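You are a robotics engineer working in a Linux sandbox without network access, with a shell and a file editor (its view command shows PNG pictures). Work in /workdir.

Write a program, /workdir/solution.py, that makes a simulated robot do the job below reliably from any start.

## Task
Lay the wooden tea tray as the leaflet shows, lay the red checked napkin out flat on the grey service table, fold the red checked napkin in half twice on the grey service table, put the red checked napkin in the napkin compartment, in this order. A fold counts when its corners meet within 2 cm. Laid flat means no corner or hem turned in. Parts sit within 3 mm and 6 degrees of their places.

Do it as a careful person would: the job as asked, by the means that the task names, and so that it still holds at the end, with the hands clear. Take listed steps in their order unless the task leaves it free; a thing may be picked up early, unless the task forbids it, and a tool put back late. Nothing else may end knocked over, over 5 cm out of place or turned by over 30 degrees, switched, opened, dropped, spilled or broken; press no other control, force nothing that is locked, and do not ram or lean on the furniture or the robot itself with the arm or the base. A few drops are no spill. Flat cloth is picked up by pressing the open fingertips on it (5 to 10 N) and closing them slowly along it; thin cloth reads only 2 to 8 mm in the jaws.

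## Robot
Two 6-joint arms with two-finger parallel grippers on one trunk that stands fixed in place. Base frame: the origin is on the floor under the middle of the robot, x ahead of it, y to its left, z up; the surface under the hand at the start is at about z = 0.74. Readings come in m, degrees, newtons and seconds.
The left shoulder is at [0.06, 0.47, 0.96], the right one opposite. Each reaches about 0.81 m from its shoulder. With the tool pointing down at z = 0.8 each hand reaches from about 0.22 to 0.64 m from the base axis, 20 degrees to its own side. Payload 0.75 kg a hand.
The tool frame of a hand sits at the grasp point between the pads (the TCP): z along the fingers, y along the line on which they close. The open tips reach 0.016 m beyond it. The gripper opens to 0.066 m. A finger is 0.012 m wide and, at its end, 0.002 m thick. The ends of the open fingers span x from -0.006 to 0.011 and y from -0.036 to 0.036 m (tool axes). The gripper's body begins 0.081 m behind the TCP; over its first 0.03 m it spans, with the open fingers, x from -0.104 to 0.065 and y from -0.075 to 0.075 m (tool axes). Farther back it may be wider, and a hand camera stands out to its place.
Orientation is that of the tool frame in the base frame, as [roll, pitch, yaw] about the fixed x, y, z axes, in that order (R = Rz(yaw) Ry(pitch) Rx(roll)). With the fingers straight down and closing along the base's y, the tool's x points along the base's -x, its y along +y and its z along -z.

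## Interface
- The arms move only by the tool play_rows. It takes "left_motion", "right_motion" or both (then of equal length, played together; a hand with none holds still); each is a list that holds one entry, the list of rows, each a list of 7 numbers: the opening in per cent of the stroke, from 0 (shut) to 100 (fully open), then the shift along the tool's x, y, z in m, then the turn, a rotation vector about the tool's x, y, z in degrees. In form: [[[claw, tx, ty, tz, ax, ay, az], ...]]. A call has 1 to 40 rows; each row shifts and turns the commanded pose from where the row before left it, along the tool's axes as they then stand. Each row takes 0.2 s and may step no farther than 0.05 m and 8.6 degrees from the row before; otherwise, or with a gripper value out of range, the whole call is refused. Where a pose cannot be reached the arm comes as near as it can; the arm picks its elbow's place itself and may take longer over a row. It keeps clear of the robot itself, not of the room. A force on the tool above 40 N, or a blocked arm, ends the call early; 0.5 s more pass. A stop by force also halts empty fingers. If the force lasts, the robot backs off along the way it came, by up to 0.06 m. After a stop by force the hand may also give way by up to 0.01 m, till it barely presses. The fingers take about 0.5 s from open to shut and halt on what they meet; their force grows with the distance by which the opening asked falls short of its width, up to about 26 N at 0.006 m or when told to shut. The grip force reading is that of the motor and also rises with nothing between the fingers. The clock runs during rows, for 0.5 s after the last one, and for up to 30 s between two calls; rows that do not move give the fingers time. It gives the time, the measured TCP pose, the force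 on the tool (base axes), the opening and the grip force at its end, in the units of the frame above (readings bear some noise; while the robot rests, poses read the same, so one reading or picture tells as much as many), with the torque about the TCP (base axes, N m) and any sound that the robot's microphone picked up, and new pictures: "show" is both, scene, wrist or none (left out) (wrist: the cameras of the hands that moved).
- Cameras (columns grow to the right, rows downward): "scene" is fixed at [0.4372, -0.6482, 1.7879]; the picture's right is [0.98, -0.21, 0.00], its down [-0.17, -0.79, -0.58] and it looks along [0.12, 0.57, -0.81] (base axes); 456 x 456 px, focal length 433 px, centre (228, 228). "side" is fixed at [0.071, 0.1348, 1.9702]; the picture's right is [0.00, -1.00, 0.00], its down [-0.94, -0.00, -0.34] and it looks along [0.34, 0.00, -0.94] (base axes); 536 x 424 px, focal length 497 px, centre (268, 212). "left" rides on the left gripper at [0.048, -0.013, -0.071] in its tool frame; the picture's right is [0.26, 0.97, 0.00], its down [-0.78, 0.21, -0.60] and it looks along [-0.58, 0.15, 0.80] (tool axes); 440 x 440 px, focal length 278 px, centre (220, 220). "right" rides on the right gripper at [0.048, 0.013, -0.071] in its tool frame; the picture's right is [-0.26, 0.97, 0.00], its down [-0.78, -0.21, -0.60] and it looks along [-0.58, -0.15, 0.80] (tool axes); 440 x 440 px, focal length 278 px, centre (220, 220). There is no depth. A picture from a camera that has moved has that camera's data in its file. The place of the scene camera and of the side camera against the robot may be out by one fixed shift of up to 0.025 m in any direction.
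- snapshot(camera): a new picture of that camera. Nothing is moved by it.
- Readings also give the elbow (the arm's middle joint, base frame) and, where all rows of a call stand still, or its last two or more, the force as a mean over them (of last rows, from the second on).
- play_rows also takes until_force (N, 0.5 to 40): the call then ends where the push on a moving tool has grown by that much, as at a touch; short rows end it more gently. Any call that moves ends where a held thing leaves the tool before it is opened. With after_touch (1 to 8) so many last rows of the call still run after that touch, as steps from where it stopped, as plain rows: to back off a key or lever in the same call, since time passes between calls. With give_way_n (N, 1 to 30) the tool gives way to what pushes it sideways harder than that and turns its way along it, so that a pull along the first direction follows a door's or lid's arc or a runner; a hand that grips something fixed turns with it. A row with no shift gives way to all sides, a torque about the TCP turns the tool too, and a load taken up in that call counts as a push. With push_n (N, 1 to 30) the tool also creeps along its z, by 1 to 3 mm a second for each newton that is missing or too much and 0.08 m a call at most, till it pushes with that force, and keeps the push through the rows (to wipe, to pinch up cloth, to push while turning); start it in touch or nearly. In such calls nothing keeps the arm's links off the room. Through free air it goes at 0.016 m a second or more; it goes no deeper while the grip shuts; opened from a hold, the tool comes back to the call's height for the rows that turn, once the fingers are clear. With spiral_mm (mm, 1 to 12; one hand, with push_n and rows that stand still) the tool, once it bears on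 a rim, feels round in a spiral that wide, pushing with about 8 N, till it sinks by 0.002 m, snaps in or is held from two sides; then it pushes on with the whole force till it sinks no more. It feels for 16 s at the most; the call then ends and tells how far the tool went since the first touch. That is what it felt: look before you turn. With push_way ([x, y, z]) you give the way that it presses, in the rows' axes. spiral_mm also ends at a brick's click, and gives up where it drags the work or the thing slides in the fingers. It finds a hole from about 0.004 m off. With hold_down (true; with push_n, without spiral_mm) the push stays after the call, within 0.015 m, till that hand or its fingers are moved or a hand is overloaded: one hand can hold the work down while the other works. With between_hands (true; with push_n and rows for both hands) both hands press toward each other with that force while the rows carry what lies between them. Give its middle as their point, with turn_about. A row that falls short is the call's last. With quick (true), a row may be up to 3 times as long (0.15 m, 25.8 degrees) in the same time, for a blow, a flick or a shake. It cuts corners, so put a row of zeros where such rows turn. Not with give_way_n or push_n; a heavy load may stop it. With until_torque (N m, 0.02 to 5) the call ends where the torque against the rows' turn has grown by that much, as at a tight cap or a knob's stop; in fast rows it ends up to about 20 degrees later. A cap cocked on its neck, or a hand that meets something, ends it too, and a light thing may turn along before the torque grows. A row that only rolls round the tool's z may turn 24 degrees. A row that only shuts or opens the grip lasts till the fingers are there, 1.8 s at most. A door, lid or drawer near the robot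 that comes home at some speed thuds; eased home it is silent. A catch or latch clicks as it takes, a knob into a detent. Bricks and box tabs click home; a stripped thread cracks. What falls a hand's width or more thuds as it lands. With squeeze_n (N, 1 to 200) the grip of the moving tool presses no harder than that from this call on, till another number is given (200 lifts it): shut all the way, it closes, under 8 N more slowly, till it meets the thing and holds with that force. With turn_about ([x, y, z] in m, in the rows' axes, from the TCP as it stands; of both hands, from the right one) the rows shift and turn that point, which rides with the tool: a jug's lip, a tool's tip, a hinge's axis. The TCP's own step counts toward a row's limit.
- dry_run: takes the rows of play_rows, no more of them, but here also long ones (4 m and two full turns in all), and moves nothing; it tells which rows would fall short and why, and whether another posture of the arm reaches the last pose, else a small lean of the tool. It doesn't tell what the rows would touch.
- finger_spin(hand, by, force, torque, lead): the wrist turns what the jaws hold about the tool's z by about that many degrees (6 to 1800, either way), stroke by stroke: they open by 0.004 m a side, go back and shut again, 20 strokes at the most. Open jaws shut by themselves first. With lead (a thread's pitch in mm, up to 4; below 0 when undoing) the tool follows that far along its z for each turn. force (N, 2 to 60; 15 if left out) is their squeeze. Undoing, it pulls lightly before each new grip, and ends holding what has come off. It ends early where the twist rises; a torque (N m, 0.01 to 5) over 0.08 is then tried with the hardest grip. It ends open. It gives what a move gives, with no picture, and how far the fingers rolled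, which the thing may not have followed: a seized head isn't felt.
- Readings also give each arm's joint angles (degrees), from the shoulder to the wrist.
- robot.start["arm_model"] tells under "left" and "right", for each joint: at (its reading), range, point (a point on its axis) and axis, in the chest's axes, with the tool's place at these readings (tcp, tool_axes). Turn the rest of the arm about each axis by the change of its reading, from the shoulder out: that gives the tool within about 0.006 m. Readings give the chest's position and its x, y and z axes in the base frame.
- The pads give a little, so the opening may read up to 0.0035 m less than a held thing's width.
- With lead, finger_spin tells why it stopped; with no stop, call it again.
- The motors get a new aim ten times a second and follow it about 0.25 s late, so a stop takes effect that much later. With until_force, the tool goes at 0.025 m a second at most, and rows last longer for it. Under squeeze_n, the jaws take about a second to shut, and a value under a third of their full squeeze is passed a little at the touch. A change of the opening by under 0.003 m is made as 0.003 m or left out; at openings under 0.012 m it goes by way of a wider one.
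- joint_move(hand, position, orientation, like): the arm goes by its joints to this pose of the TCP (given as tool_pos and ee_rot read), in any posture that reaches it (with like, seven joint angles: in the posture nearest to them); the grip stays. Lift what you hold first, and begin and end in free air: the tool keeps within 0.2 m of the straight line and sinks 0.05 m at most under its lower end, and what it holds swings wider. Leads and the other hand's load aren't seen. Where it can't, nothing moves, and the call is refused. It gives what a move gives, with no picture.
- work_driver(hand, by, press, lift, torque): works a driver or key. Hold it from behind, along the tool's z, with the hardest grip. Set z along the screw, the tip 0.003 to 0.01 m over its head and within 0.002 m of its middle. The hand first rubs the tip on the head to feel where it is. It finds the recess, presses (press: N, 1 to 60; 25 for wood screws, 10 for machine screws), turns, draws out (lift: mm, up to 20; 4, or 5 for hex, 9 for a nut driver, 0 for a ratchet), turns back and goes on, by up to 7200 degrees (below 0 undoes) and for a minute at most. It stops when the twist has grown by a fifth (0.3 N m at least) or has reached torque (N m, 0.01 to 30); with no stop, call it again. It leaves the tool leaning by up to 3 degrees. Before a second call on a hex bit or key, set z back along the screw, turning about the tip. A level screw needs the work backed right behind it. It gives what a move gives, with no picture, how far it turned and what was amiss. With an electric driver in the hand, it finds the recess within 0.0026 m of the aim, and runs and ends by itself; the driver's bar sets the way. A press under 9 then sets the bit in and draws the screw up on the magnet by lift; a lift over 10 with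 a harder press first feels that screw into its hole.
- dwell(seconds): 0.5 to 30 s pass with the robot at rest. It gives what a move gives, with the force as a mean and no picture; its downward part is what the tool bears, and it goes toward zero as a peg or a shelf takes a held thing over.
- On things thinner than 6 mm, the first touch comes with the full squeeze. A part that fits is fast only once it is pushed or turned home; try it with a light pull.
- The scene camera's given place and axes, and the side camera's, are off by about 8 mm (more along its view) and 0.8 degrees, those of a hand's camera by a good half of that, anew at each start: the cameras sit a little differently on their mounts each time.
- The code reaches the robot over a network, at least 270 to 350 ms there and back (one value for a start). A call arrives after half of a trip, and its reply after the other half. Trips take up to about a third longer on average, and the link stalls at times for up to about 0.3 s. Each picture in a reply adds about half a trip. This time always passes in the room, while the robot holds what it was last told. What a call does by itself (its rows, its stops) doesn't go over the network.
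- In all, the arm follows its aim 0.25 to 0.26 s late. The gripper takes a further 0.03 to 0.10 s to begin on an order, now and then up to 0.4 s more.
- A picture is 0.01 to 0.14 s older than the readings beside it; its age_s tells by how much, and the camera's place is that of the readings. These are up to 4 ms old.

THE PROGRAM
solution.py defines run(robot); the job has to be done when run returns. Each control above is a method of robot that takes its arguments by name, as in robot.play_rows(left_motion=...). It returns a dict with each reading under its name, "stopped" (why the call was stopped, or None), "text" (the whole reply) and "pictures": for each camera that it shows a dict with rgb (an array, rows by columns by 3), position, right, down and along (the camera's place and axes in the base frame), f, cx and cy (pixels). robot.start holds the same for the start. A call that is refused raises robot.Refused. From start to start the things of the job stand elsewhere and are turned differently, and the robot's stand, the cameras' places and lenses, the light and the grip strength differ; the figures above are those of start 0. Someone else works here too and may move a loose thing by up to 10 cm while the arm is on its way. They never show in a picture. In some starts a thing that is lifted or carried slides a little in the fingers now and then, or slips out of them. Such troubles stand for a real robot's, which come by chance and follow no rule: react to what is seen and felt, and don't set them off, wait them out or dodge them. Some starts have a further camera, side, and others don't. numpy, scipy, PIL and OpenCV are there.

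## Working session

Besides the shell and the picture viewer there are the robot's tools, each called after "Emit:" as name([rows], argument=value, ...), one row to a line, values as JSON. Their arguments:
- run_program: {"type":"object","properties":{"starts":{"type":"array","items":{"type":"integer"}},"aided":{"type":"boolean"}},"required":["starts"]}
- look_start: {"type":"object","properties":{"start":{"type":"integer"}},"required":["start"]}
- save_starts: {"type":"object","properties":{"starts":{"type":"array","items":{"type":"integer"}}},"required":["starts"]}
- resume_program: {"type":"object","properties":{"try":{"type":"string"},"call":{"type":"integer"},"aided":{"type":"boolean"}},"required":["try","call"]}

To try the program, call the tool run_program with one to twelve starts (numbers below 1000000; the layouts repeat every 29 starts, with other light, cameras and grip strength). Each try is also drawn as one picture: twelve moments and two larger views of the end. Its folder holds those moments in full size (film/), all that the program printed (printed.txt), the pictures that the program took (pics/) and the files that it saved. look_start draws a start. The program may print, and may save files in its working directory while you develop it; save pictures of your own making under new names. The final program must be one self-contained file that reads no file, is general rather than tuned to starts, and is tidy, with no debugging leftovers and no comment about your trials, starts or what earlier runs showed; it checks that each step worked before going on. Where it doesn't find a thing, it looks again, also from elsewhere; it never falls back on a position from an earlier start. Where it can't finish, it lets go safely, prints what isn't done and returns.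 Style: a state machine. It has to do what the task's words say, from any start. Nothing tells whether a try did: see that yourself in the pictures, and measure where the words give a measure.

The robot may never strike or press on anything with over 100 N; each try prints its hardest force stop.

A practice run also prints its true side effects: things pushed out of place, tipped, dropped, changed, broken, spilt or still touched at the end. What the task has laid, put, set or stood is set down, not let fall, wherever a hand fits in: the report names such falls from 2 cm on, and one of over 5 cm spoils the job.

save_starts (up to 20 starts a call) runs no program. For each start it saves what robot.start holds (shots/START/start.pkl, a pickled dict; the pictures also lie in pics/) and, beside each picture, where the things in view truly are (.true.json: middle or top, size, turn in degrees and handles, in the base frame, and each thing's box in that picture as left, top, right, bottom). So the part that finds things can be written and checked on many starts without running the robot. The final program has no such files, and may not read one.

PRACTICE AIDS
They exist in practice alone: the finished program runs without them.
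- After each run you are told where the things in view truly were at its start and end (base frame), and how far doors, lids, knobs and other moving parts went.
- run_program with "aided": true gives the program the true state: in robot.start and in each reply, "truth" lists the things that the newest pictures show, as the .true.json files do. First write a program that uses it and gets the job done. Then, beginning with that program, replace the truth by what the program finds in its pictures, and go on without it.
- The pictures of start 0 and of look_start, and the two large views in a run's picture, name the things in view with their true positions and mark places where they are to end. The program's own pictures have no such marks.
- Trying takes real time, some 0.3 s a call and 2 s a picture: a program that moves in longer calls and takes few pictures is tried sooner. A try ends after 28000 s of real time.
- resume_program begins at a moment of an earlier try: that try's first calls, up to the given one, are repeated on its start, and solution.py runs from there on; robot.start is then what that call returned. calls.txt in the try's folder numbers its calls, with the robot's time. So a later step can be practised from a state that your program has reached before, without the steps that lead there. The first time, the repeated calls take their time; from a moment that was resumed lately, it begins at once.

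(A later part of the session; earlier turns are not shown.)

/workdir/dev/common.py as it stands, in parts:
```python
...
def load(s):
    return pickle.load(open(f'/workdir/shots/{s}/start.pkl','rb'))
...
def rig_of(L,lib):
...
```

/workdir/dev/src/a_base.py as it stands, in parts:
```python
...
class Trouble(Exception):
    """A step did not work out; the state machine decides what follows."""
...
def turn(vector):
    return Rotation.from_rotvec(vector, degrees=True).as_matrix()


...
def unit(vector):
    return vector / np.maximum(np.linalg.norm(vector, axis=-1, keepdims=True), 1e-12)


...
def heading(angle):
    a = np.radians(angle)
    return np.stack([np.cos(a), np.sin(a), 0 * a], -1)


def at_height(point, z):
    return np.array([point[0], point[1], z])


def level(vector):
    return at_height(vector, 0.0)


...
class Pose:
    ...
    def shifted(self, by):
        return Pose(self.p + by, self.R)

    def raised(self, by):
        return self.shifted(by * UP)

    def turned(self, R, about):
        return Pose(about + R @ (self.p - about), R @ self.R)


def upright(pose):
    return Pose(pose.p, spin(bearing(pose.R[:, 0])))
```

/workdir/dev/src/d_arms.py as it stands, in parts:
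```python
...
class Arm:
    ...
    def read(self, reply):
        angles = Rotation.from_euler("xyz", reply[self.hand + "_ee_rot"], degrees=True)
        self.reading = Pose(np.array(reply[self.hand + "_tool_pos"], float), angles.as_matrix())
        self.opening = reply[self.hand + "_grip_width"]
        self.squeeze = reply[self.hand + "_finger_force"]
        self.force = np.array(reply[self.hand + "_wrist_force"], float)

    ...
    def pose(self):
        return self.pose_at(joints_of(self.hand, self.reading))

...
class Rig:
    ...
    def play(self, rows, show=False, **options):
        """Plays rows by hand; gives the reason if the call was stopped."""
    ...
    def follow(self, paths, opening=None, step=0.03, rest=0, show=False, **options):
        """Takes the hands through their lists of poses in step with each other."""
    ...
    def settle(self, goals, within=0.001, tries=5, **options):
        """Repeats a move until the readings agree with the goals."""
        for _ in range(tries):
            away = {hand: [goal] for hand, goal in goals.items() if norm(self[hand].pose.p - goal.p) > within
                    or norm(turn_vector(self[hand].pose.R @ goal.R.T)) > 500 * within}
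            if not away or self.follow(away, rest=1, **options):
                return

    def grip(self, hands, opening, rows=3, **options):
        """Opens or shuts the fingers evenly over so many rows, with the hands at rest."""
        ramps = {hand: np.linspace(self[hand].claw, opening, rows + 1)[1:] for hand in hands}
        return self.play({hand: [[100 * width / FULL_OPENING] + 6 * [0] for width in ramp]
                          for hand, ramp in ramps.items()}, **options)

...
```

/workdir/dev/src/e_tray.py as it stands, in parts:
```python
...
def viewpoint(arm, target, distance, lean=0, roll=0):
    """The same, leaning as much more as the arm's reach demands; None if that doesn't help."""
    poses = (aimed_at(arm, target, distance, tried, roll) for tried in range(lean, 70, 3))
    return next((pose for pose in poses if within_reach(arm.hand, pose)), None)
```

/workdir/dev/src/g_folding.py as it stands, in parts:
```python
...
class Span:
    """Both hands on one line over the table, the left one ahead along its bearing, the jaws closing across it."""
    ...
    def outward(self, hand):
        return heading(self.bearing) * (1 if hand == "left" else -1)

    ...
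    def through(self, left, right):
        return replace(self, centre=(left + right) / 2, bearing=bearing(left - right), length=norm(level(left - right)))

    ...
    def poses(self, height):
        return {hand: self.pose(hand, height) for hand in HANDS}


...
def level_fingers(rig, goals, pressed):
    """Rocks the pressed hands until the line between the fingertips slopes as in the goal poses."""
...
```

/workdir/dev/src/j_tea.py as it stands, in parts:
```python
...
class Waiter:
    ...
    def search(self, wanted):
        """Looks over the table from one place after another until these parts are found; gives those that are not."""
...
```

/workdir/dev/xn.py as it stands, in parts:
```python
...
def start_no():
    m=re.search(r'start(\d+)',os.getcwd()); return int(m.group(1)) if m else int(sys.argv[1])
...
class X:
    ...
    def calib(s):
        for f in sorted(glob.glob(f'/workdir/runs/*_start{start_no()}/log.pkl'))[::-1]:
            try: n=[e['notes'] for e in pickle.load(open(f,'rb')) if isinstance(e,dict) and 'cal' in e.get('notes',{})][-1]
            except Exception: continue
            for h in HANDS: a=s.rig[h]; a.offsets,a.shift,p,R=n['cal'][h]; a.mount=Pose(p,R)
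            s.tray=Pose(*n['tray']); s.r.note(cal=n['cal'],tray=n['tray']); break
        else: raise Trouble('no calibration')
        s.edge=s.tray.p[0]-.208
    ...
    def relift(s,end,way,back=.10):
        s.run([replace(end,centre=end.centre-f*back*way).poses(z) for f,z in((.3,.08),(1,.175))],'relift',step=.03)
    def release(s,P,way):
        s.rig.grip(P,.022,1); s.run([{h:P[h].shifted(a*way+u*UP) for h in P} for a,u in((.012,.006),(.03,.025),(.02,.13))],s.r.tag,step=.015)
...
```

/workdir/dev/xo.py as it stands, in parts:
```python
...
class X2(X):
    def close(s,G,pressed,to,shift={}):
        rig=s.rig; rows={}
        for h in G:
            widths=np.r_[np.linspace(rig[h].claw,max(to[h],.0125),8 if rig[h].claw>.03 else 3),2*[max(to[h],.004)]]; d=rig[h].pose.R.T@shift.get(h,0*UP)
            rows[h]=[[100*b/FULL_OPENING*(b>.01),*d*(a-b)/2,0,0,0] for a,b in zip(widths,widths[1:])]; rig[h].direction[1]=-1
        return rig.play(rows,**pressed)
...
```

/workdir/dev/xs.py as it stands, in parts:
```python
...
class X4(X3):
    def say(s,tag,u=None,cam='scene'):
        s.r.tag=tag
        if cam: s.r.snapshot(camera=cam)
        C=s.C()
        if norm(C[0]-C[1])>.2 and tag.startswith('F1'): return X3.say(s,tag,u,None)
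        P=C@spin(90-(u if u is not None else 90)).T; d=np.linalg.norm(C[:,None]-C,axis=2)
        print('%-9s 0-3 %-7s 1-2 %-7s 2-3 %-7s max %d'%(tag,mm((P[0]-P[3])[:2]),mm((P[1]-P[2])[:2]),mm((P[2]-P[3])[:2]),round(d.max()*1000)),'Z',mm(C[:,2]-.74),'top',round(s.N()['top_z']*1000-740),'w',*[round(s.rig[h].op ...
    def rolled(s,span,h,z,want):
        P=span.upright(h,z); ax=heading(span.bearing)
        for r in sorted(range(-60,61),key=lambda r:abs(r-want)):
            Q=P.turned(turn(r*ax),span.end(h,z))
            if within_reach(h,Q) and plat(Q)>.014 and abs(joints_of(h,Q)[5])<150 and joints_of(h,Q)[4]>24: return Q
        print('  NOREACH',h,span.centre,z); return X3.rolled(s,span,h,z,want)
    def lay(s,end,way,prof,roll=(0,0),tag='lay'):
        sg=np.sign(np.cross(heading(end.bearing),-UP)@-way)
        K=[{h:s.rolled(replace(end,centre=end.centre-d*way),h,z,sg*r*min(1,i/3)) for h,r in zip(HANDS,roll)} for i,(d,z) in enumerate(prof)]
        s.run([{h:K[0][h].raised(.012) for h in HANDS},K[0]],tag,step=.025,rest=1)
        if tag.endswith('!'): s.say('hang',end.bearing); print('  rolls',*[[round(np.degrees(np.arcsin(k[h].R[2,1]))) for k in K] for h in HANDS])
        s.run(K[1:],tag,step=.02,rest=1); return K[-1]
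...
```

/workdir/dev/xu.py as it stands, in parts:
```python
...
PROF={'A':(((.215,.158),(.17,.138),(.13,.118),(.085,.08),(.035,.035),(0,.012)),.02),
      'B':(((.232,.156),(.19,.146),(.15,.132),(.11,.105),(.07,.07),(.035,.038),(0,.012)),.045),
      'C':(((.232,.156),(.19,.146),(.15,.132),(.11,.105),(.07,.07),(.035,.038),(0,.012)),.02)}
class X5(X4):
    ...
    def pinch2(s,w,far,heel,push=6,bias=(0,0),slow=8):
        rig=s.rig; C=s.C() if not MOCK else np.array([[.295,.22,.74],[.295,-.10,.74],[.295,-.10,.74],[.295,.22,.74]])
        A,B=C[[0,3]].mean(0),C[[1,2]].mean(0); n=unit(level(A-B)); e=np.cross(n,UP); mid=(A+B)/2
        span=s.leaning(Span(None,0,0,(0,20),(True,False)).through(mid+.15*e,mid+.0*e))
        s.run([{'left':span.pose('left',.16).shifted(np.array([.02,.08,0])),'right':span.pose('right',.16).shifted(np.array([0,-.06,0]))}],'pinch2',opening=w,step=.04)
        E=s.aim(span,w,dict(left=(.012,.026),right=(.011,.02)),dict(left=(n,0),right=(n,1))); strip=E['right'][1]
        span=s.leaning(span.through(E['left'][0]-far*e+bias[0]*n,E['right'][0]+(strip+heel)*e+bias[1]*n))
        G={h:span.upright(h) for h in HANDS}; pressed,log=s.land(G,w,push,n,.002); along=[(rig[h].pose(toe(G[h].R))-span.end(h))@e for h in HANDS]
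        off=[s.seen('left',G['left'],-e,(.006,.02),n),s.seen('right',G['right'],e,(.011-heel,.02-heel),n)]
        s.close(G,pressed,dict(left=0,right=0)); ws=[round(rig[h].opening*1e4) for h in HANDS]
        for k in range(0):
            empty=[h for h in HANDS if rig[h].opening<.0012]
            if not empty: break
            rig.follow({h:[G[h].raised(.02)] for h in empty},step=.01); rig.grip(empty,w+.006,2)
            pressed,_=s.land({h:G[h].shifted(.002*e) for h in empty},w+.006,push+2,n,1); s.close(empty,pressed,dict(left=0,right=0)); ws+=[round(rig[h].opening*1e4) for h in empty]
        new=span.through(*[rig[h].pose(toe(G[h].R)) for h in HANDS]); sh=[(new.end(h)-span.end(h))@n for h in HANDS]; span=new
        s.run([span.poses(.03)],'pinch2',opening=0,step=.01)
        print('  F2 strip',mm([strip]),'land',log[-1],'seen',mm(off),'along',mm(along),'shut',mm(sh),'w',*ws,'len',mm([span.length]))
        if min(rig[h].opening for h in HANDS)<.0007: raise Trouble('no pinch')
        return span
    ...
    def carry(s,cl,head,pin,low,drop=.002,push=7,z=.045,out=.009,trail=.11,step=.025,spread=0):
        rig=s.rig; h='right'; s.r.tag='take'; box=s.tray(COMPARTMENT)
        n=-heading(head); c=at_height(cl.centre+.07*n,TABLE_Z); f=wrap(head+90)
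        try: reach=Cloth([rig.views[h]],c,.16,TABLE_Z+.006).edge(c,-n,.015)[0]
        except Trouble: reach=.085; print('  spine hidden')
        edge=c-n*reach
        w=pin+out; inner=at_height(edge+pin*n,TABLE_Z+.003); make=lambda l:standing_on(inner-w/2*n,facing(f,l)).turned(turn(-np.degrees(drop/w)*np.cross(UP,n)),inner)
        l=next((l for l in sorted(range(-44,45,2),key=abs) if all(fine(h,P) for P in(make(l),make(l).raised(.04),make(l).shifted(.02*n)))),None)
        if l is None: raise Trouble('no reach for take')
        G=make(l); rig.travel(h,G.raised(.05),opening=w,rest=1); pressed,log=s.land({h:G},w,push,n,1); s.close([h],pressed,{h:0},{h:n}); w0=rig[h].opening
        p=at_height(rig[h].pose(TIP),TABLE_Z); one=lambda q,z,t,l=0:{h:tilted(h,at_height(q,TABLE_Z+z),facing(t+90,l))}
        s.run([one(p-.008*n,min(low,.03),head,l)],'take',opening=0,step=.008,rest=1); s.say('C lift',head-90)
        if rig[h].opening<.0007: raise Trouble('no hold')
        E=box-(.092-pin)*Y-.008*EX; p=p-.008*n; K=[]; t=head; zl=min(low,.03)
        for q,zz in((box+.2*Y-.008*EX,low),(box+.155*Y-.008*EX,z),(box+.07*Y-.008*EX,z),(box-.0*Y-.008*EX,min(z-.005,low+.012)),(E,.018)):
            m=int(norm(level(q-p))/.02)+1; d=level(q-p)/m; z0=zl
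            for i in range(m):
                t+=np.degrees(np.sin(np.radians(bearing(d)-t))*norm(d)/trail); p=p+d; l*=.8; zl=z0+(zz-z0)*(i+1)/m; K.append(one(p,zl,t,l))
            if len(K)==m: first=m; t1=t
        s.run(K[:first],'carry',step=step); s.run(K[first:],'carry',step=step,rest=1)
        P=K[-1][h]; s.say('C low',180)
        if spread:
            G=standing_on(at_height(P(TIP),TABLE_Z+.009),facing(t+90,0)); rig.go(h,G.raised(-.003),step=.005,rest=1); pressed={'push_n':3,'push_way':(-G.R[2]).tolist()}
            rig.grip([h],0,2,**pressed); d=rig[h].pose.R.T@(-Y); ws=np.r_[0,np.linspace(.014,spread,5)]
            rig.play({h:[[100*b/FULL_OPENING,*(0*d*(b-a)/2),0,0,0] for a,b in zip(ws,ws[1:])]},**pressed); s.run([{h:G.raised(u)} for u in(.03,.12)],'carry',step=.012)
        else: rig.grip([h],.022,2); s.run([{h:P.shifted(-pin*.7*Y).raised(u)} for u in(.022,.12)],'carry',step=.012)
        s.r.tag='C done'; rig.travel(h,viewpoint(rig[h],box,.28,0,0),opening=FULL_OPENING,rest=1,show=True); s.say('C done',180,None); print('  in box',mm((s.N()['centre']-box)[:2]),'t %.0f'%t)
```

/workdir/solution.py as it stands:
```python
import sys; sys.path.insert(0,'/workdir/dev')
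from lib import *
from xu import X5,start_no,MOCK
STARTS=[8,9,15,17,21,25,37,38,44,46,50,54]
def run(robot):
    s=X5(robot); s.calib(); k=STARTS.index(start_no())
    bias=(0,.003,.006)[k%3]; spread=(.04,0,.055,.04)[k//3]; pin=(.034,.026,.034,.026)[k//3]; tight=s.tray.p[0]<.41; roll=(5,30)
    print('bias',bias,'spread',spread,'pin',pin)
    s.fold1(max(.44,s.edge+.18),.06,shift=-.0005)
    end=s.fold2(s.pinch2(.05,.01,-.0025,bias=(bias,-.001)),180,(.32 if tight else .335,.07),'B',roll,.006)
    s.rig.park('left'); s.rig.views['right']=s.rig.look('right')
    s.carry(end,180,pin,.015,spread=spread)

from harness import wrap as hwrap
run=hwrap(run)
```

View /workdir/view/a.png

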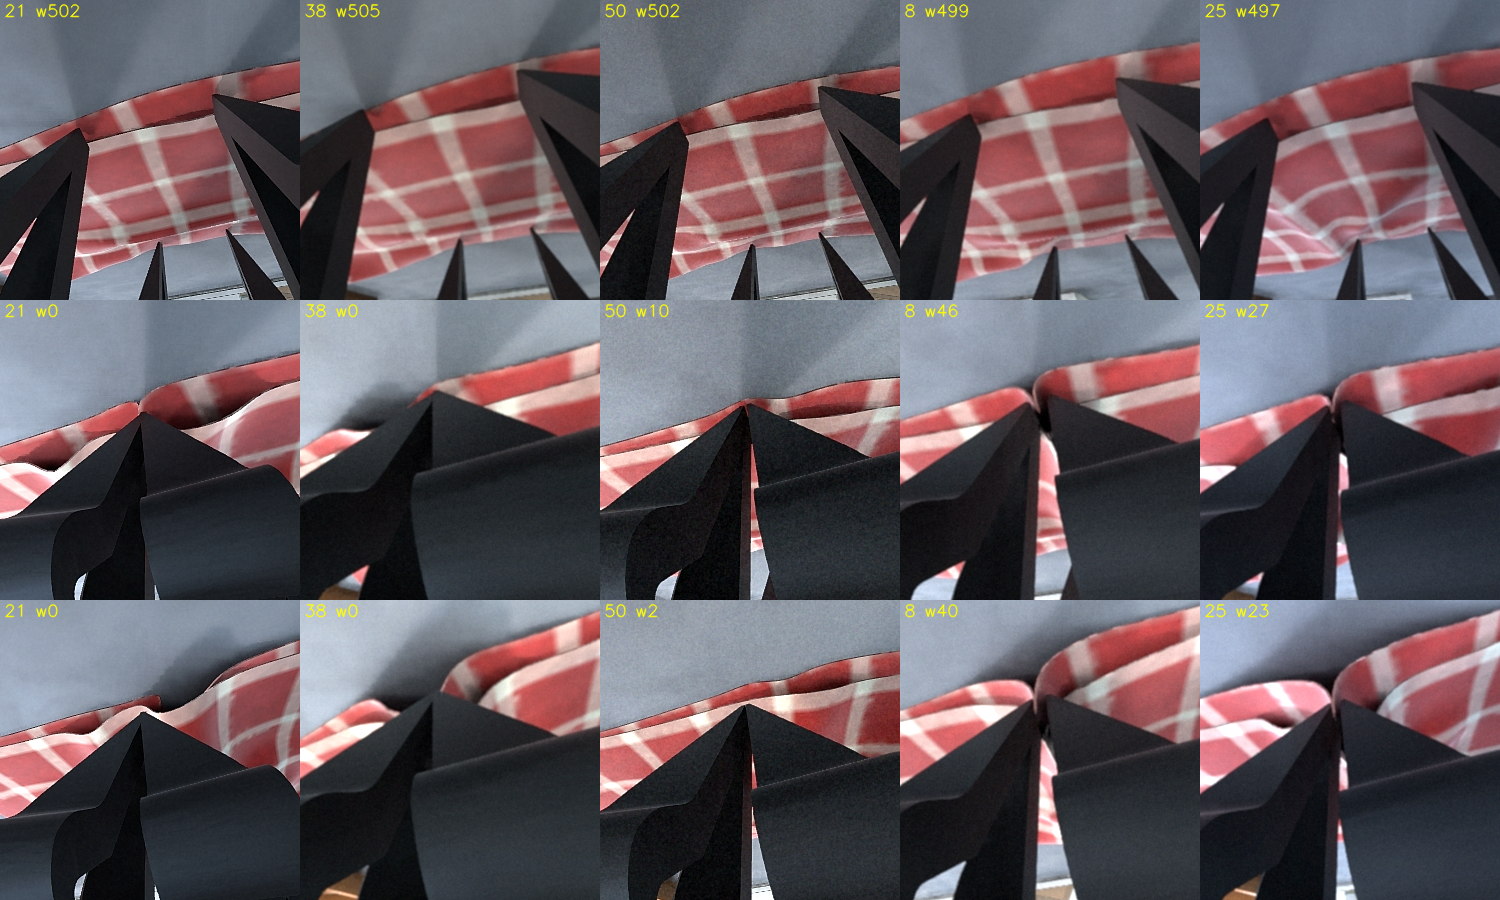

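```bash
cd /workdir/dev; cat > t_lev.py <<'E'
import sys,lib,glob
from common import *
rows=[]
for r in sys.argv[1:]:
  for d in sorted(glob.glob(f'/workdir/runs/{r}_start*')):
    L=pickle.load(open(d+'/log.pkl','rb')); first=[dict(e,pictures={c:dict(p,rgb=cv2.imdecode(p['png'],1)) for c,p in e['pictures'].items()}) for e in L[:1]]
    rig=rig_of(first+L[1:],vars(lib)); es=[e for e in L if e['tag']=='pinch2' and e['call']=='play_rows']
    k=[i for i,e in enumerate(es) if 'push_n' in e['kw'] and e['kw']['right_motion'][0][-1][0]==0]
    if not k: continue
    k=k[0]; out=[]
    for e in es[k-1:k+1]:
        a=rig['right']; a.read(e); P=a.pose; ax=lib.unit(np.cross(P.R[:,1],lib.UP))
        out+=[np.degrees(P.R[2,1]),(P(lib.toe(P.R))[2]-.74)*1e3,a.force[2],np.array(e['right_wrist_torque'])@ax]
    lean=np.degrees(np.arccos(-P.R[2,2])); rows.append((es[k+1]['right_grip_width']*1e4,d[-11:],lean,*out))
for r in sorted(rows): print('%3.0f %-11s lean %2.0f | roll %5.2f z %4.1f F %4.1f T %5.2f | roll %5.2f z %4.1f F %4.1f T %5.2f'%r)
E
python3 t_lev.py 026 027 028 029
```

```text
  0 027_start21 lean 18 | roll  0.10 z -2.5 F 10.9 T -0.44 | roll  0.41 z -2.3 F  9.5 T  0.02
  0 027_start38 lean 18 | roll  0.00 z  4.4 F  7.3 T  0.26 | roll -0.40 z  4.5 F  8.0 T -0.05
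  0 029_start50 lean 18 | roll -0.22 z -2.8 F  7.8 T -0.27 | roll  0.37 z -3.0 F  6.6 T  0.08
  2 027_start50 lean 18 | roll  0.21 z -2.5 F  8.9 T -0.31 | roll  0.49 z -3.1 F  7.4 T -0.11
  3 028_start25 lean 18 | roll  0.23 z  2.2 F  7.2 T -0.29 | roll  0.22 z  2.1 F  7.6 T  0.08
  8 028_start21 lean 18 | roll -0.08 z -2.4 F  8.5 T -0.30 | roll  0.31 z -2.6 F  7.5 T  0.02
 18 028_start46 lean 19 | roll  0.20 z -1.2 F 11.0 T -0.44 | roll  0.95 z -1.6 F  8.5 T -0.10
 19 029_start46 lean 18 | roll  0.24 z -1.2 F 10.0 T -0.27 | roll  0.14 z -1.6 F  7.0 T  0.08
 22 026_start17 lean 16 | roll -0.21 z -1.1 F  7.8 T  0.11 | roll  0.27 z -1.1 F  7.1 T -0.00
 22 026_start50 lean 18 | roll -0.04 z -2.4 F  7.6 T -0.30 | roll  0.64 z -2.9 F  7.8 T -0.03
 22 029_start38 lean 18 | roll  0.10 z  4.6 F  8.6 T  0.12 | roll  0.11 z  4.6 F  8.4 T -0.12
 23 /026_start8 lean 18 | roll  0.02 z  4.6 F  7.5 T  0.17 | roll  0.12 z  4.3 F  7.8 T -0.05
 23 027_start46 lean 18 | roll -0.19 z -1.3 F  4.7 T  0.02 | roll  0.28 z -1.4 F  6.3 T  0.09
 23 028_start54 lean 18 | roll  0.12 z  0.7 F  7.3 T -0.25 | roll  0.49 z  0.5 F  7.5 T  0.12
 24 027_start25 lean 18 | roll  0.13 z  2.3 F  7.2 T -0.07 | roll  0.33 z  2.3 F  8.1 T -0.06
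 26 027_start15 lean 18 | roll  0.19 z  4.8 F  7.8 T  0.13 | roll -0.01 z  4.7 F  7.2 T  0.06
 26 027_start37 lean 18 | roll  0.03 z  4.3 F  7.6 T  0.04 | roll -0.07 z  4.2 F  8.9 T  0.00
 26 027_start54 lean 18 | roll -0.19 z  0.4 F  8.5 T  0.14 | roll  0.09 z  0.6 F  9.1 T  0.01
 26 028_start37 lean 18 | roll -0.07 z  4.3 F  8.1 T -0.00 | roll  0.02 z  4.3 F  8.0 T -0.05
 27 026_start25 lean 18 | roll -0.15 z  2.3 F  8.6 T -0.21 | roll  0.23 z  2.0 F  8.7 T -0.09
 29 026_start15 lean 18 | roll -0.11 z  5.0 F  7.0 T  0.25 | roll -0.12 z  4.7 F  6.4 T  0.07
 30 026_start44 lean 18 | roll  0.08 z  4.8 F 10.8 T  0.04 | roll  0.26 z  4.8 F  8.5 T -0.08
 30 029_start44 lean 18 | roll  0.10 z  4.9 F  6.7 T  0.13 | roll -0.09 z  4.8 F  7.4 T -0.07
 31 026_start54 lean 18 | roll -0.09 z  0.5 F  7.5 T -0.03 | roll  0.00 z  0.9 F  7.6 T  0.09
 31 029_start54 lean 19 | roll  0.08 z  0.6 F  7.5 T -0.05 | roll  0.35 z  0.7 F  7.9 T -0.07
 32 /028_start9 lean 19 | roll  0.24 z  4.4 F  6.2 T -0.10 | roll  0.52 z  4.3 F  7.3 T -0.02
 32 /029_start9 lean 18 | roll  0.03 z  4.4 F  6.5 T  0.25 | roll -0.27 z  4.3 F  8.3 T  0.10
 32 028_start38 lean 18 | roll -0.11 z  4.6 F  6.8 T  0.23 | roll -0.21 z  4.4 F  6.5 T  0.09
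 33 026_start46 lean 16 | roll -0.12 z -1.6 F  8.8 T  0.05 | roll -0.01 z -1.7 F  7.4 T -0.01
 33 027_start44 lean 18 | roll  0.08 z  4.6 F  8.3 T -0.02 | roll -0.10 z  4.9 F  7.6 T  0.11
 34 027_start17 lean 16 | roll -0.25 z -1.0 F  8.5 T -0.18 | roll -0.44 z -0.9 F  6.0 T  0.06
 34 028_start17 lean 16 | roll  0.13 z -0.9 F  6.9 T -0.25 | roll  0.33 z -0.9 F  7.6 T -0.01
 34 028_start44 lean 19 | roll  0.22 z  4.6 F  8.8 T -0.15 | roll  0.32 z  4.7 F  8.4 T -0.11
 34 028_start50 lean 18 | roll -0.11 z -2.9 F  7.8 T -0.26 | roll  0.48 z -3.0 F  7.6 T  0.02
 34 029_start17 lean 18 | roll -0.12 z -0.6 F  7.8 T -0.18 | roll  0.07 z -1.0 F  8.4 T -0.10
 35 /029_start8 lean 18 | roll  0.22 z  4.4 F  9.4 T -0.08 | roll  0.03 z  4.3 F  7.3 T -0.06
 35 026_start21 lean 18 | roll -0.18 z -2.3 F  8.4 T -0.16 | roll  0.02 z -2.7 F  7.8 T -0.00
 35 029_start15 lean 18 | roll -0.00 z  4.8 F  7.3 T  0.20 | roll -0.10 z  4.6 F  8.1 T  0.03
 36 /026_start9 lean 18 | roll  0.04 z  4.3 F  8.1 T  0.16 | roll  0.23 z  4.4 F  9.2 T -0.11
 36 /027_start9 lean 16 | roll -0.05 z  4.2 F  7.6 T  0.22 | roll -0.05 z  4.1 F  7.2 T  0.02
 38 026_start37 lean 19 | roll  0.21 z  4.3 F  6.7 T -0.04 | roll  0.40 z  4.3 F  7.6 T  0.10
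 38 029_start37 lean 18 | roll  0.21 z  4.5 F  7.1 T -0.06 | roll  0.50 z  4.3 F  6.9 T  0.00
 40 /027_start8 lean 16 | roll  0.14 z  4.3 F  8.2 T  0.11 | roll -0.05 z  4.3 F  7.1 T  0.08
 41 029_start21 lean 18 | roll -0.02 z -2.4 F 11.8 T -0.21 | roll -0.10 z -2.4 F  8.3 T -0.10
 42 /028_start8 lean 16 | roll  0.14 z  4.4 F  8.3 T -0.14 | roll  0.43 z  4.4 F  6.7 T  0.05
 42 028_start15 lean 18 | roll -0.01 z  4.7 F  6.2 T  0.23 | roll -0.19 z  4.8 F  7.1 T  0.06
 48 026_start38 lean 18 | roll  0.14 z  4.3 F  9.6 T -0.09 | roll  0.35 z  4.5 F  6.7 T  0.12
 48 029_start25 lean 18 | roll  0.01 z  2.3 F  6.0 T  0.01 | roll  0.20 z  1.9 F  7.5 T  0.07
```

```bash
cd /workdir/dev; cat > t_lev.py <<'E'
import sys,lib,glob,re
from common import *
rows=[]
for r in sys.argv[1:]:
  for d in sorted(glob.glob(f'/workdir/runs/{r}_start*')):
    L=pickle.load(open(d+'/log.pkl','rb')); first=[dict(e,pictures={c:dict(p,rgb=cv2.imdecode(p['png'],1)) for c,p in e['pictures'].items()}) for e in L[:1]]
    rig=rig_of(first+L[1:],vars(lib)); es=[e for e in L if e['tag']=='pinch2' and e['call']=='play_rows']
    k=[i for i,e in enumerate(es) if 'push_n' in e['kw'] and e['kw']['right_motion'][0][-1][0]==0]
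    o=open(d+'/out.txt').read(); m=re.search(r'F2 done.*2-3 (-?\d+),(-?\d+) +max (\d+)',o); sn=re.search(r'F2 strip.* seen (-?\d+),(-?\d+)',o)
    if not k or not m or int(m[3])>60: continue
    k=k[0]; out=[]; e=es[k-1]
    for h in lib.HANDS:
        a=rig[h]; a.read(e); P=a.pose; ax=lib.unit(np.cross(P.R[:,1],lib.UP))
        out+=[(P(lib.toe(P.R))[2]-.74)*1e3,a.force[2],np.array(e[h+'_wrist_torque'])@ax,es[k][h+'_grip_width']*1e4,es[k+1][h+'_grip_width']*1e4]
    rows.append((int(m[2]),int(m[1]),d[-11:],int(sn[1]) if sn else 2,*out))
for r in sorted(rows): print('x %3d v %2d %-11s seen %2d | L z %4.1f F %4.1f T %5.2f w %2.0f %2.0f | R z %4.1f F %4.1f T %5.2f w %2.0f %2.0f'%r)
A=np.array([[r[0],*r[3:]] for r in rows]); print(np.round(np.corrcoef(A.T)[0],2))
E
python3 t_lev.py 026 027 028 029
```

```text
x -37 v  7 029_start17 seen  2 | L z  1.0 F  7.0 T -0.15 w 76 62 | R z -0.6 F  7.8 T -0.18 w 36 34
x -34 v 10 026_start37 seen  2 | L z  2.7 F  9.6 T -0.18 w 70 16 | R z  4.3 F  6.7 T -0.04 w 38 38
x -32 v  3 029_start54 seen 11 | L z  2.4 F  6.8 T -0.07 w 21 21 | R z  0.6 F  7.5 T -0.05 w 34 31
x -32 v  6 029_start44 seen  8 | L z  1.9 F  8.7 T  0.07 w 27 16 | R z  4.9 F  6.7 T  0.13 w 32 30
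x -29 v  5 029_start15 seen  7 | L z  0.4 F 11.5 T  0.30 w 22 22 | R z  4.8 F  7.3 T  0.20 w 35 35
x -28 v  8 029_start25 seen  6 | L z  1.4 F  7.4 T -0.20 w 54 51 | R z  2.3 F  6.0 T  0.01 w 48 48
x -22 v  3 028_start44 seen  2 | L z  2.1 F  7.6 T -0.04 w 32 32 | R z  4.6 F  8.8 T -0.15 w 36 34
x -22 v  7 029_start38 seen  4 | L z -0.2 F  7.1 T -0.08 w 60 24 | R z  4.6 F  8.6 T  0.12 w 52 22
x -21 v 11 027_start25 seen  3 | L z  1.8 F  7.9 T -0.21 w 66 21 | R z  2.3 F  7.2 T -0.07 w 27 24
x -19 v  2 027_start54 seen  3 | L z  2.6 F  5.4 T -0.14 w 57 18 | R z  0.4 F  8.5 T  0.14 w 26 26
x -19 v  8 /028_start9 seen  2 | L z  0.6 F  6.7 T -0.23 w 64 16 | R z  4.4 F  6.2 T -0.10 w 36 32
x -17 v 17 /029_start8 seen  6 | L z  5.0 F  7.0 T  0.02 w 43 42 | R z  4.4 F  9.4 T -0.08 w 44 35
x -14 v  0 028_start37 seen  2 | L z  3.0 F  7.7 T -0.26 w 26 26 | R z  4.3 F  8.1 T -0.00 w 26 26
x -12 v  3 028_start17 seen  2 | L z  0.8 F  7.8 T -0.19 w 42 17 | R z -0.9 F  6.9 T -0.25 w 34 34
x -12 v  4 /027_start8 seen  3 | L z  4.9 F  7.0 T  0.02 w 65 21 | R z  4.3 F  8.2 T  0.11 w 46 40
x -12 v  7 028_start38 seen  2 | L z -0.2 F  7.2 T -0.19 w 46 16 | R z  4.6 F  6.8 T  0.23 w 36 32
x -12 v  8 028_start54 seen  2 | L z  2.4 F  7.8 T -0.04 w 47 18 | R z  0.7 F  7.3 T -0.25 w 26 23
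x -11 v  2 027_start15 seen  1 | L z  0.9 F  7.8 T -0.27 w 16 16 | R z  4.8 F  7.8 T  0.13 w 26 26
x  -8 v  6 027_start46 seen  3 | L z  2.8 F  6.8 T -0.17 w 65 17 | R z -1.3 F  4.7 T  0.02 w 24 23
x  -6 v  4 /028_start8 seen  2 | L z  4.9 F  8.4 T  0.06 w 42 18 | R z  4.4 F  8.3 T -0.14 w 44 42
x  -5 v  5 026_start44 seen  0 | L z  1.8 F  6.4 T -0.00 w 36 16 | R z  4.8 F 10.8 T  0.04 w 32 30
x  -4 v  2 /029_start9 seen  4 | L z  0.6 F  7.8 T -0.12 w 20 20 | R z  4.4 F  6.5 T  0.25 w 36 32
x  -4 v  4 029_start21 seen  4 | L z  0.5 F  7.6 T -0.06 w 16 16 | R z -2.4 F 11.8 T -0.21 w 43 41
x  -4 v  8 028_start50 seen  2 | L z  2.4 F  7.0 T  0.17 w 16 16 | R z -2.9 F  7.8 T -0.26 w 36 34
x  -3 v 17 027_start44 seen  1 | L z  2.0 F  7.6 T  0.05 w 40 16 | R z  4.6 F  8.3 T -0.02 w 34 33
x  -2 v  2 029_start37 seen  2 | L z  3.0 F  8.6 T -0.08 w 51 16 | R z  4.5 F  7.1 T -0.06 w 42 38
x   0 v  4 027_start37 seen  1 | L z  2.9 F  7.3 T -0.26 w 16 16 | R z  4.3 F  7.6 T  0.04 w 26 26
x   0 v 23 /027_start9 seen  1 | L z  0.6 F  7.8 T -0.10 w 16 16 | R z  4.2 F  7.6 T  0.22 w 40 36
x   1 v  5 026_start38 seen  1 | L z -0.1 F  7.3 T -0.14 w 17 17 | R z  4.3 F  9.6 T -0.09 w 50 48
x   4 v  3 /026_start9 seen  2 | L z  0.2 F 10.8 T -0.08 w 16 16 | R z  4.3 F  8.1 T  0.16 w 36 36
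x   4 v  3 027_start17 seen  4 | L z  0.7 F 10.0 T -0.28 w 39 22 | R z -1.0 F  8.5 T -0.18 w 34 34
x   5 v  6 026_start54 seen  0 | L z  2.5 F  6.6 T -0.18 w 31 18 | R z  0.5 F  7.5 T -0.03 w 31 31
x   6 v  6 028_start46 seen  2 | L z  2.7 F  6.1 T -0.06 w 61 16 | R z -1.2 F 11.0 T -0.44 w 44 18
x   8 v 14 /026_start8 seen  2 | L z  4.9 F  8.5 T  0.03 w 77 34 | R z  4.6 F  7.5 T  0.17 w 49 23
x  10 v  0 028_start15 seen  2 | L z  0.7 F  7.6 T -0.17 w 51 16 | R z  4.7 F  6.2 T  0.23 w 45 42
x  12 v  7 026_start15 seen -1 | L z  0.4 F  8.4 T  0.01 w 22 22 | R z  5.0 F  7.0 T  0.25 w 29 29
x  13 v -2 029_start46 seen  1 | L z  2.6 F  7.1 T -0.12 w 65 16 | R z -1.2 F 10.0 T -0.27 w 19 19
[ 1.   -0.6   0.02 -0.03 -0.06 -0.19 -0.42 -0.07  0.25  0.   -0.02 -0.12]
```

```bash
cd /workdir/dev; cat > xv.py <<'E'
"""napkin experiments: fingers levelled by feel, lay variants"""
from xu import *
def tips(arm): return arm.pose(toe(arm.pose.R)+np.array([[0,-.5,0],[0,.5,0]])*arm.opening)[:,2]
def rock(rig,angles,pressed):
    rows={}
    for hand,angle in angles.items():
        axes,claw=rig[hand].pose.R,100*rig[hand].claw/FULL_OPENING; roll=axes.T@unit(np.cross(axes[:,1],UP))*angle; t=toe(axes)
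        rows[hand]=[[claw,*(t-turn(roll)@t),*roll]]+2*[[claw]+6*[0]]
    rig.play(rows,**pressed)
def slope(arm): return np.degrees(np.diff(tips(arm))[0]/arm.opening)
class X6(X5):
    def T(s,h): P=s.rig[h].pose; return np.array(s.r.last[h+'_wrist_torque'])@unit(np.cross(P.R[:,1],UP))
    def press(s,goals,w,push):
        rig=s.rig; rig.settle({h:g.raised(.014) for h,g in goals.items()},within=.0015,tries=2); paths={}
        for h,g in goals.items():
            out=unit(level(g.p-SHOULDERS[h])); paths[h]=[g.raised(.006),g.turned(turn(.8*np.cross(UP,out)),g(TIP)).shifted(-.003*out-.004*UP)]
        rig.follow(paths,step=.005,rest=1); pressed={"push_n":push,"push_way":unit(sum(-g.R[2] for g in goals.values())).tolist()}
        rig.grip(goals,w,3,**pressed); return pressed
    def balance(s,G,pressed):
        rig=s.rig; H={h:[] for h in G}; log={h:[] for h in G}
        for k,to in enumerate((1.6,-1.6)):
            rock(rig,{h:to*1.12-slope(rig[h]) for h in G},pressed)
            for h in G: H[h].append(tips(rig[h])[k]); log[h].append(s.T(h))
        want={h:float(np.clip(np.degrees((H[h][1]-H[h][0])/rig[h].opening),-1.3,1.3)) for h in G}
        for k in range(3):
            e={h:want[h]-slope(rig[h]) for h in G}
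            if max(map(abs,e.values()))<.15: break
            rock(rig,{h:(x+.15*np.sign(x)*(k==0 or x<0))*(abs(x)>=.15) for h,x in e.items()},pressed)
        print('  bal',*['%s %.2f %.2f T %.2f %.2f %.2f'%(h[0],want[h],slope(rig[h]),*log[h],s.T(h)) for h in G])
    def land(s,G,w,push,across,tol=.0025):
        rig=s.rig; A=dict(G); log=[]
        for k in range(3):
            pressed=s.press(A,w,push); err={h:(rig[h].pose(toe(G[h].R))-G[h](toe(G[h].R)))@across for h in G}; log.append(mm(err.values()))
            if max(map(abs,err.values()))<tol or k==2: break
            A={h:A[h].shifted(-.7*err[h]*across) for h in G}; rig.follow({h:[rig[h].pose.raised(.014)] for h in G},step=.01)
        if abs(G[list(G)[0]].R[2,1])<.01: s.balance(G,pressed)
        else: level_fingers(rig,G,pressed)
        log.append(mm([(rig[h].pose(toe(G[h].R))-G[h](toe(G[h].R)))@across for h in G])); return pressed,log
    def fold1(s,x,y,w=.045,shift=(0,0)):
        rig=s.rig; C=s.C()[[1,2,0,3]]
        span=Span(None,0,0,(0,8)).through(C[2:].mean(0),C[:2].mean(0)); span.length-=.03; near=heading(span.bearing+90)
        s.run([span.poses(.2)],'pinch',opening=w,step=.045)
        E=s.aim(span,w,dict(left=(.01,.018),right=(.004,.016)),{h:(near,0) for h in HANDS})
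        span=span.through(E['left'][0]-.006*span.outward('left')+shift[0]*near,E['right'][0]-.012*span.outward('right')+shift[1]*near)
        G={h:span.upright(h) for h in HANDS}; pressed,log=s.land(G,w,6,near); s.close(G,pressed,dict(left=0,right=0))
        span=span.through(*[rig[h].pose(toe(G[h].R)) for h in HANDS]); s.run([span.poses(.03)],'pinch',opening=0,step=.01)
        print('  F1 land',*log,'w',*[round(rig[h].opening*1e4) for h in HANDS])
        if min(rig[h].opening for h in HANDS)<.0007: raise Trouble('no pinch')
        end=replace(span,centre=np.array([x,y,0]),bearing=90,leans=(2,20)); way=EX
        s.run([replace(span,leans=(4,18)).poses(.17)],'F1 up',step=.025)
        P=s.lay(end,way,((.26,.165),(.21,.145),(.16,.128),(.10,.09),(.04,.037),(0,.012)),tag='F1')
        s.release(P,way); s.say('F1 done')
    def swing(s,span,head,end_at,tension):
        way=heading(head); end=replace(span,centre=np.array([*end_at,0]),bearing=head-90,length=span.length+tension); top=end.centre-.225*way
        s.run([span.poses(.18)]+[replace(span,centre=span.centre+f*(level(top-span.centre)),bearing=span.bearing+f*(end.bearing-span.bearing),length=span.length+f*tension).poses(.18) for f in(.25,.5,.75)],'F2 up',step=.025)
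        return end,way
    def lay3(s,end,way,tag,roll=(5,25),lean=(0,0),tilt=0,tension=0,drift=0,kind='B',hang=False):
        prof,step=PROF[kind]; sg=np.sign(np.cross(heading(end.bearing),-UP)@-way); u=heading(end.bearing)
        end=replace(end,leans=tuple(np.add(end.leans,lean)),length=end.length+tension)
        K=[{h:s.rolled(replace(end,centre=end.centre-d*way-drift*d*u),h,z+(tilt*min(1,d/.11)/2*(1 if h=='left' else -1)),sg*r*min(1,.5+i/8)) for h,r in zip(HANDS,roll)} for i,(d,z) in enumerate(prof)]
        s.run([{h:K[0][h].raised(.016) for h in HANDS},K[0]],tag,step=.025,rest=2)
        if hang: s.say('hang',end.bearing)
        s.run(K[1:],tag,step=step,rest=1); s.say(tag,end.bearing); return K[-1]
    def off(s,P,end,way,tag='F2'):
        s.release(P,way); s.run([{'left':P['left'].shifted(np.array([0.03,.12,.2])),'right':viewpoint(s.rig['right'],at_height(end.centre-.09*way,TABLE_Z),.24,0,0)}],tag+' off',step=.045,opening=FULL_OPENING,rest=1,show=True)
        s.say(tag+' done',end.bearing,None)
E
cat > e3.py <<'E'
from xv import X6,start_no,MOCK
STARTS=[8,9,15,17,21,25,37,38,44,46,50,54]
def run(robot):
    s=X6(robot); s.calib(); k=STARTS.index(start_no())
    far=(.004,.011,.016,.021)[k%4]; tight=s.tray.p[0]<.41; shift=((.005,.001),(.003,.003),(0,0))[k//4]
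    print('far',far,'shift',shift)
    s.fold1(max(.44,s.edge+.18),.06,shift=shift)
    span=s.pinch2(.05,far,-.0025,bias=(-.001,-.001)); end,way=s.swing(span,180,(.32 if tight else .335,.07),.004)
    for i,(tag,kw) in enumerate((('base',{'hang':1}),('base',{}),('tilt+',{'tilt':.02}),('tilt-',{'tilt':-.02}),('Lroll',{'roll':(25,25)}),('drift',{'drift':.25}),('lean',{'lean':(12,0)}),('base',{}))):
        if i: s.relift(end,way)
        P=s.lay3(end,way,tag,**kw)
    s.off(P,end,way)
E
cat mk.py; python3 mk.py e3.py; python3 mock.py 8; tail -22 /tmp/mock/out.txt | cut -c1-160
```

```text
"""mk.py exp.py : solution.py = a dev stub that runs an experiment file"""
import sys
open('/workdir/solution.py','w').write("import sys; sys.path.insert(0,'/workdir/dev')\nfrom lib import *\n"+open(sys.argv[1]).read()+"\nfrom harness import wrap as hwrap\nrun=hwrap(run)\n")
F2 done   0-3 -322,-18 1-2 -322,-18 2-3 25,-322 max 461 Z 1,1,4,1 top 5 w | real 2
calls 70 time 158.6
far 0.004 shift (0.005, 0.001)
  bal l 1.30 1.19 T 0.04 0.04 0.04 r -1.30 -1.38 T 0.01 0.01 0.01
  F1 land 2,2 5,8 w 20 20
F1 done   0-3 -322,-18 1-2 -322,-18 z 1,1,4,1 top 5 open 1.0 w 220 220 t35
  bal l -1.30 -1.45 T -0.02 -0.02 -0.02 r 1.30 1.30 T 0.00 -0.00 0.00
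  F2 strip 16 land 3,-3 seen 0,0 along -5,-3 shut 3,-3 w 20 20 len 151
hang      0-3 -322,-18 1-2 -322,-18 2-3 25,-322 max 461 Z 1,1,4,1 top 5 w 20 20
base      0-3 -322,-18 1-2 -322,-18 2-3 25,-322 max 461 Z 1,1,4,1 top 5 w 20 20
base      0-3 -322,-18 1-2 -322,-18 2-3 25,-322 max 461 Z 1,1,4,1 top 5 w 20 20
tilt+     0-3 -322,-18 1-2 -322,-18 2-3 25,-322 max 461 Z 1,1,4,1 top 5 w 20 20
tilt-     0-3 -322,-18 1-2 -322,-18 2-3 25,-322 max 461 Z 1,1,4,1 top 5 w 20 20
Lroll     0-3 -322,-18 1-2 -322,-18 2-3 25,-322 max 461 Z 1,1,4,1 top 5 w 20 20
drift     0-3 -322,-18 1-2 -322,-18 2-3 25,-322 max 461 Z 1,1,4,1 top 5 w 20 20
lean      0-3 -322,-18 1-2 -322,-18 2-3 25,-322 max 461 Z 1,1,4,1 top 5 w 20 20
base      0-3 -322,-18 1-2 -322,-18 2-3 25,-322 max 461 Z 1,1,4,1 top 5 w 20 20
F2 done   0-3 -322,-18 1-2 -322,-18 2-3 25,-322 max 461 Z 1,1,4,1 top 5 w
```

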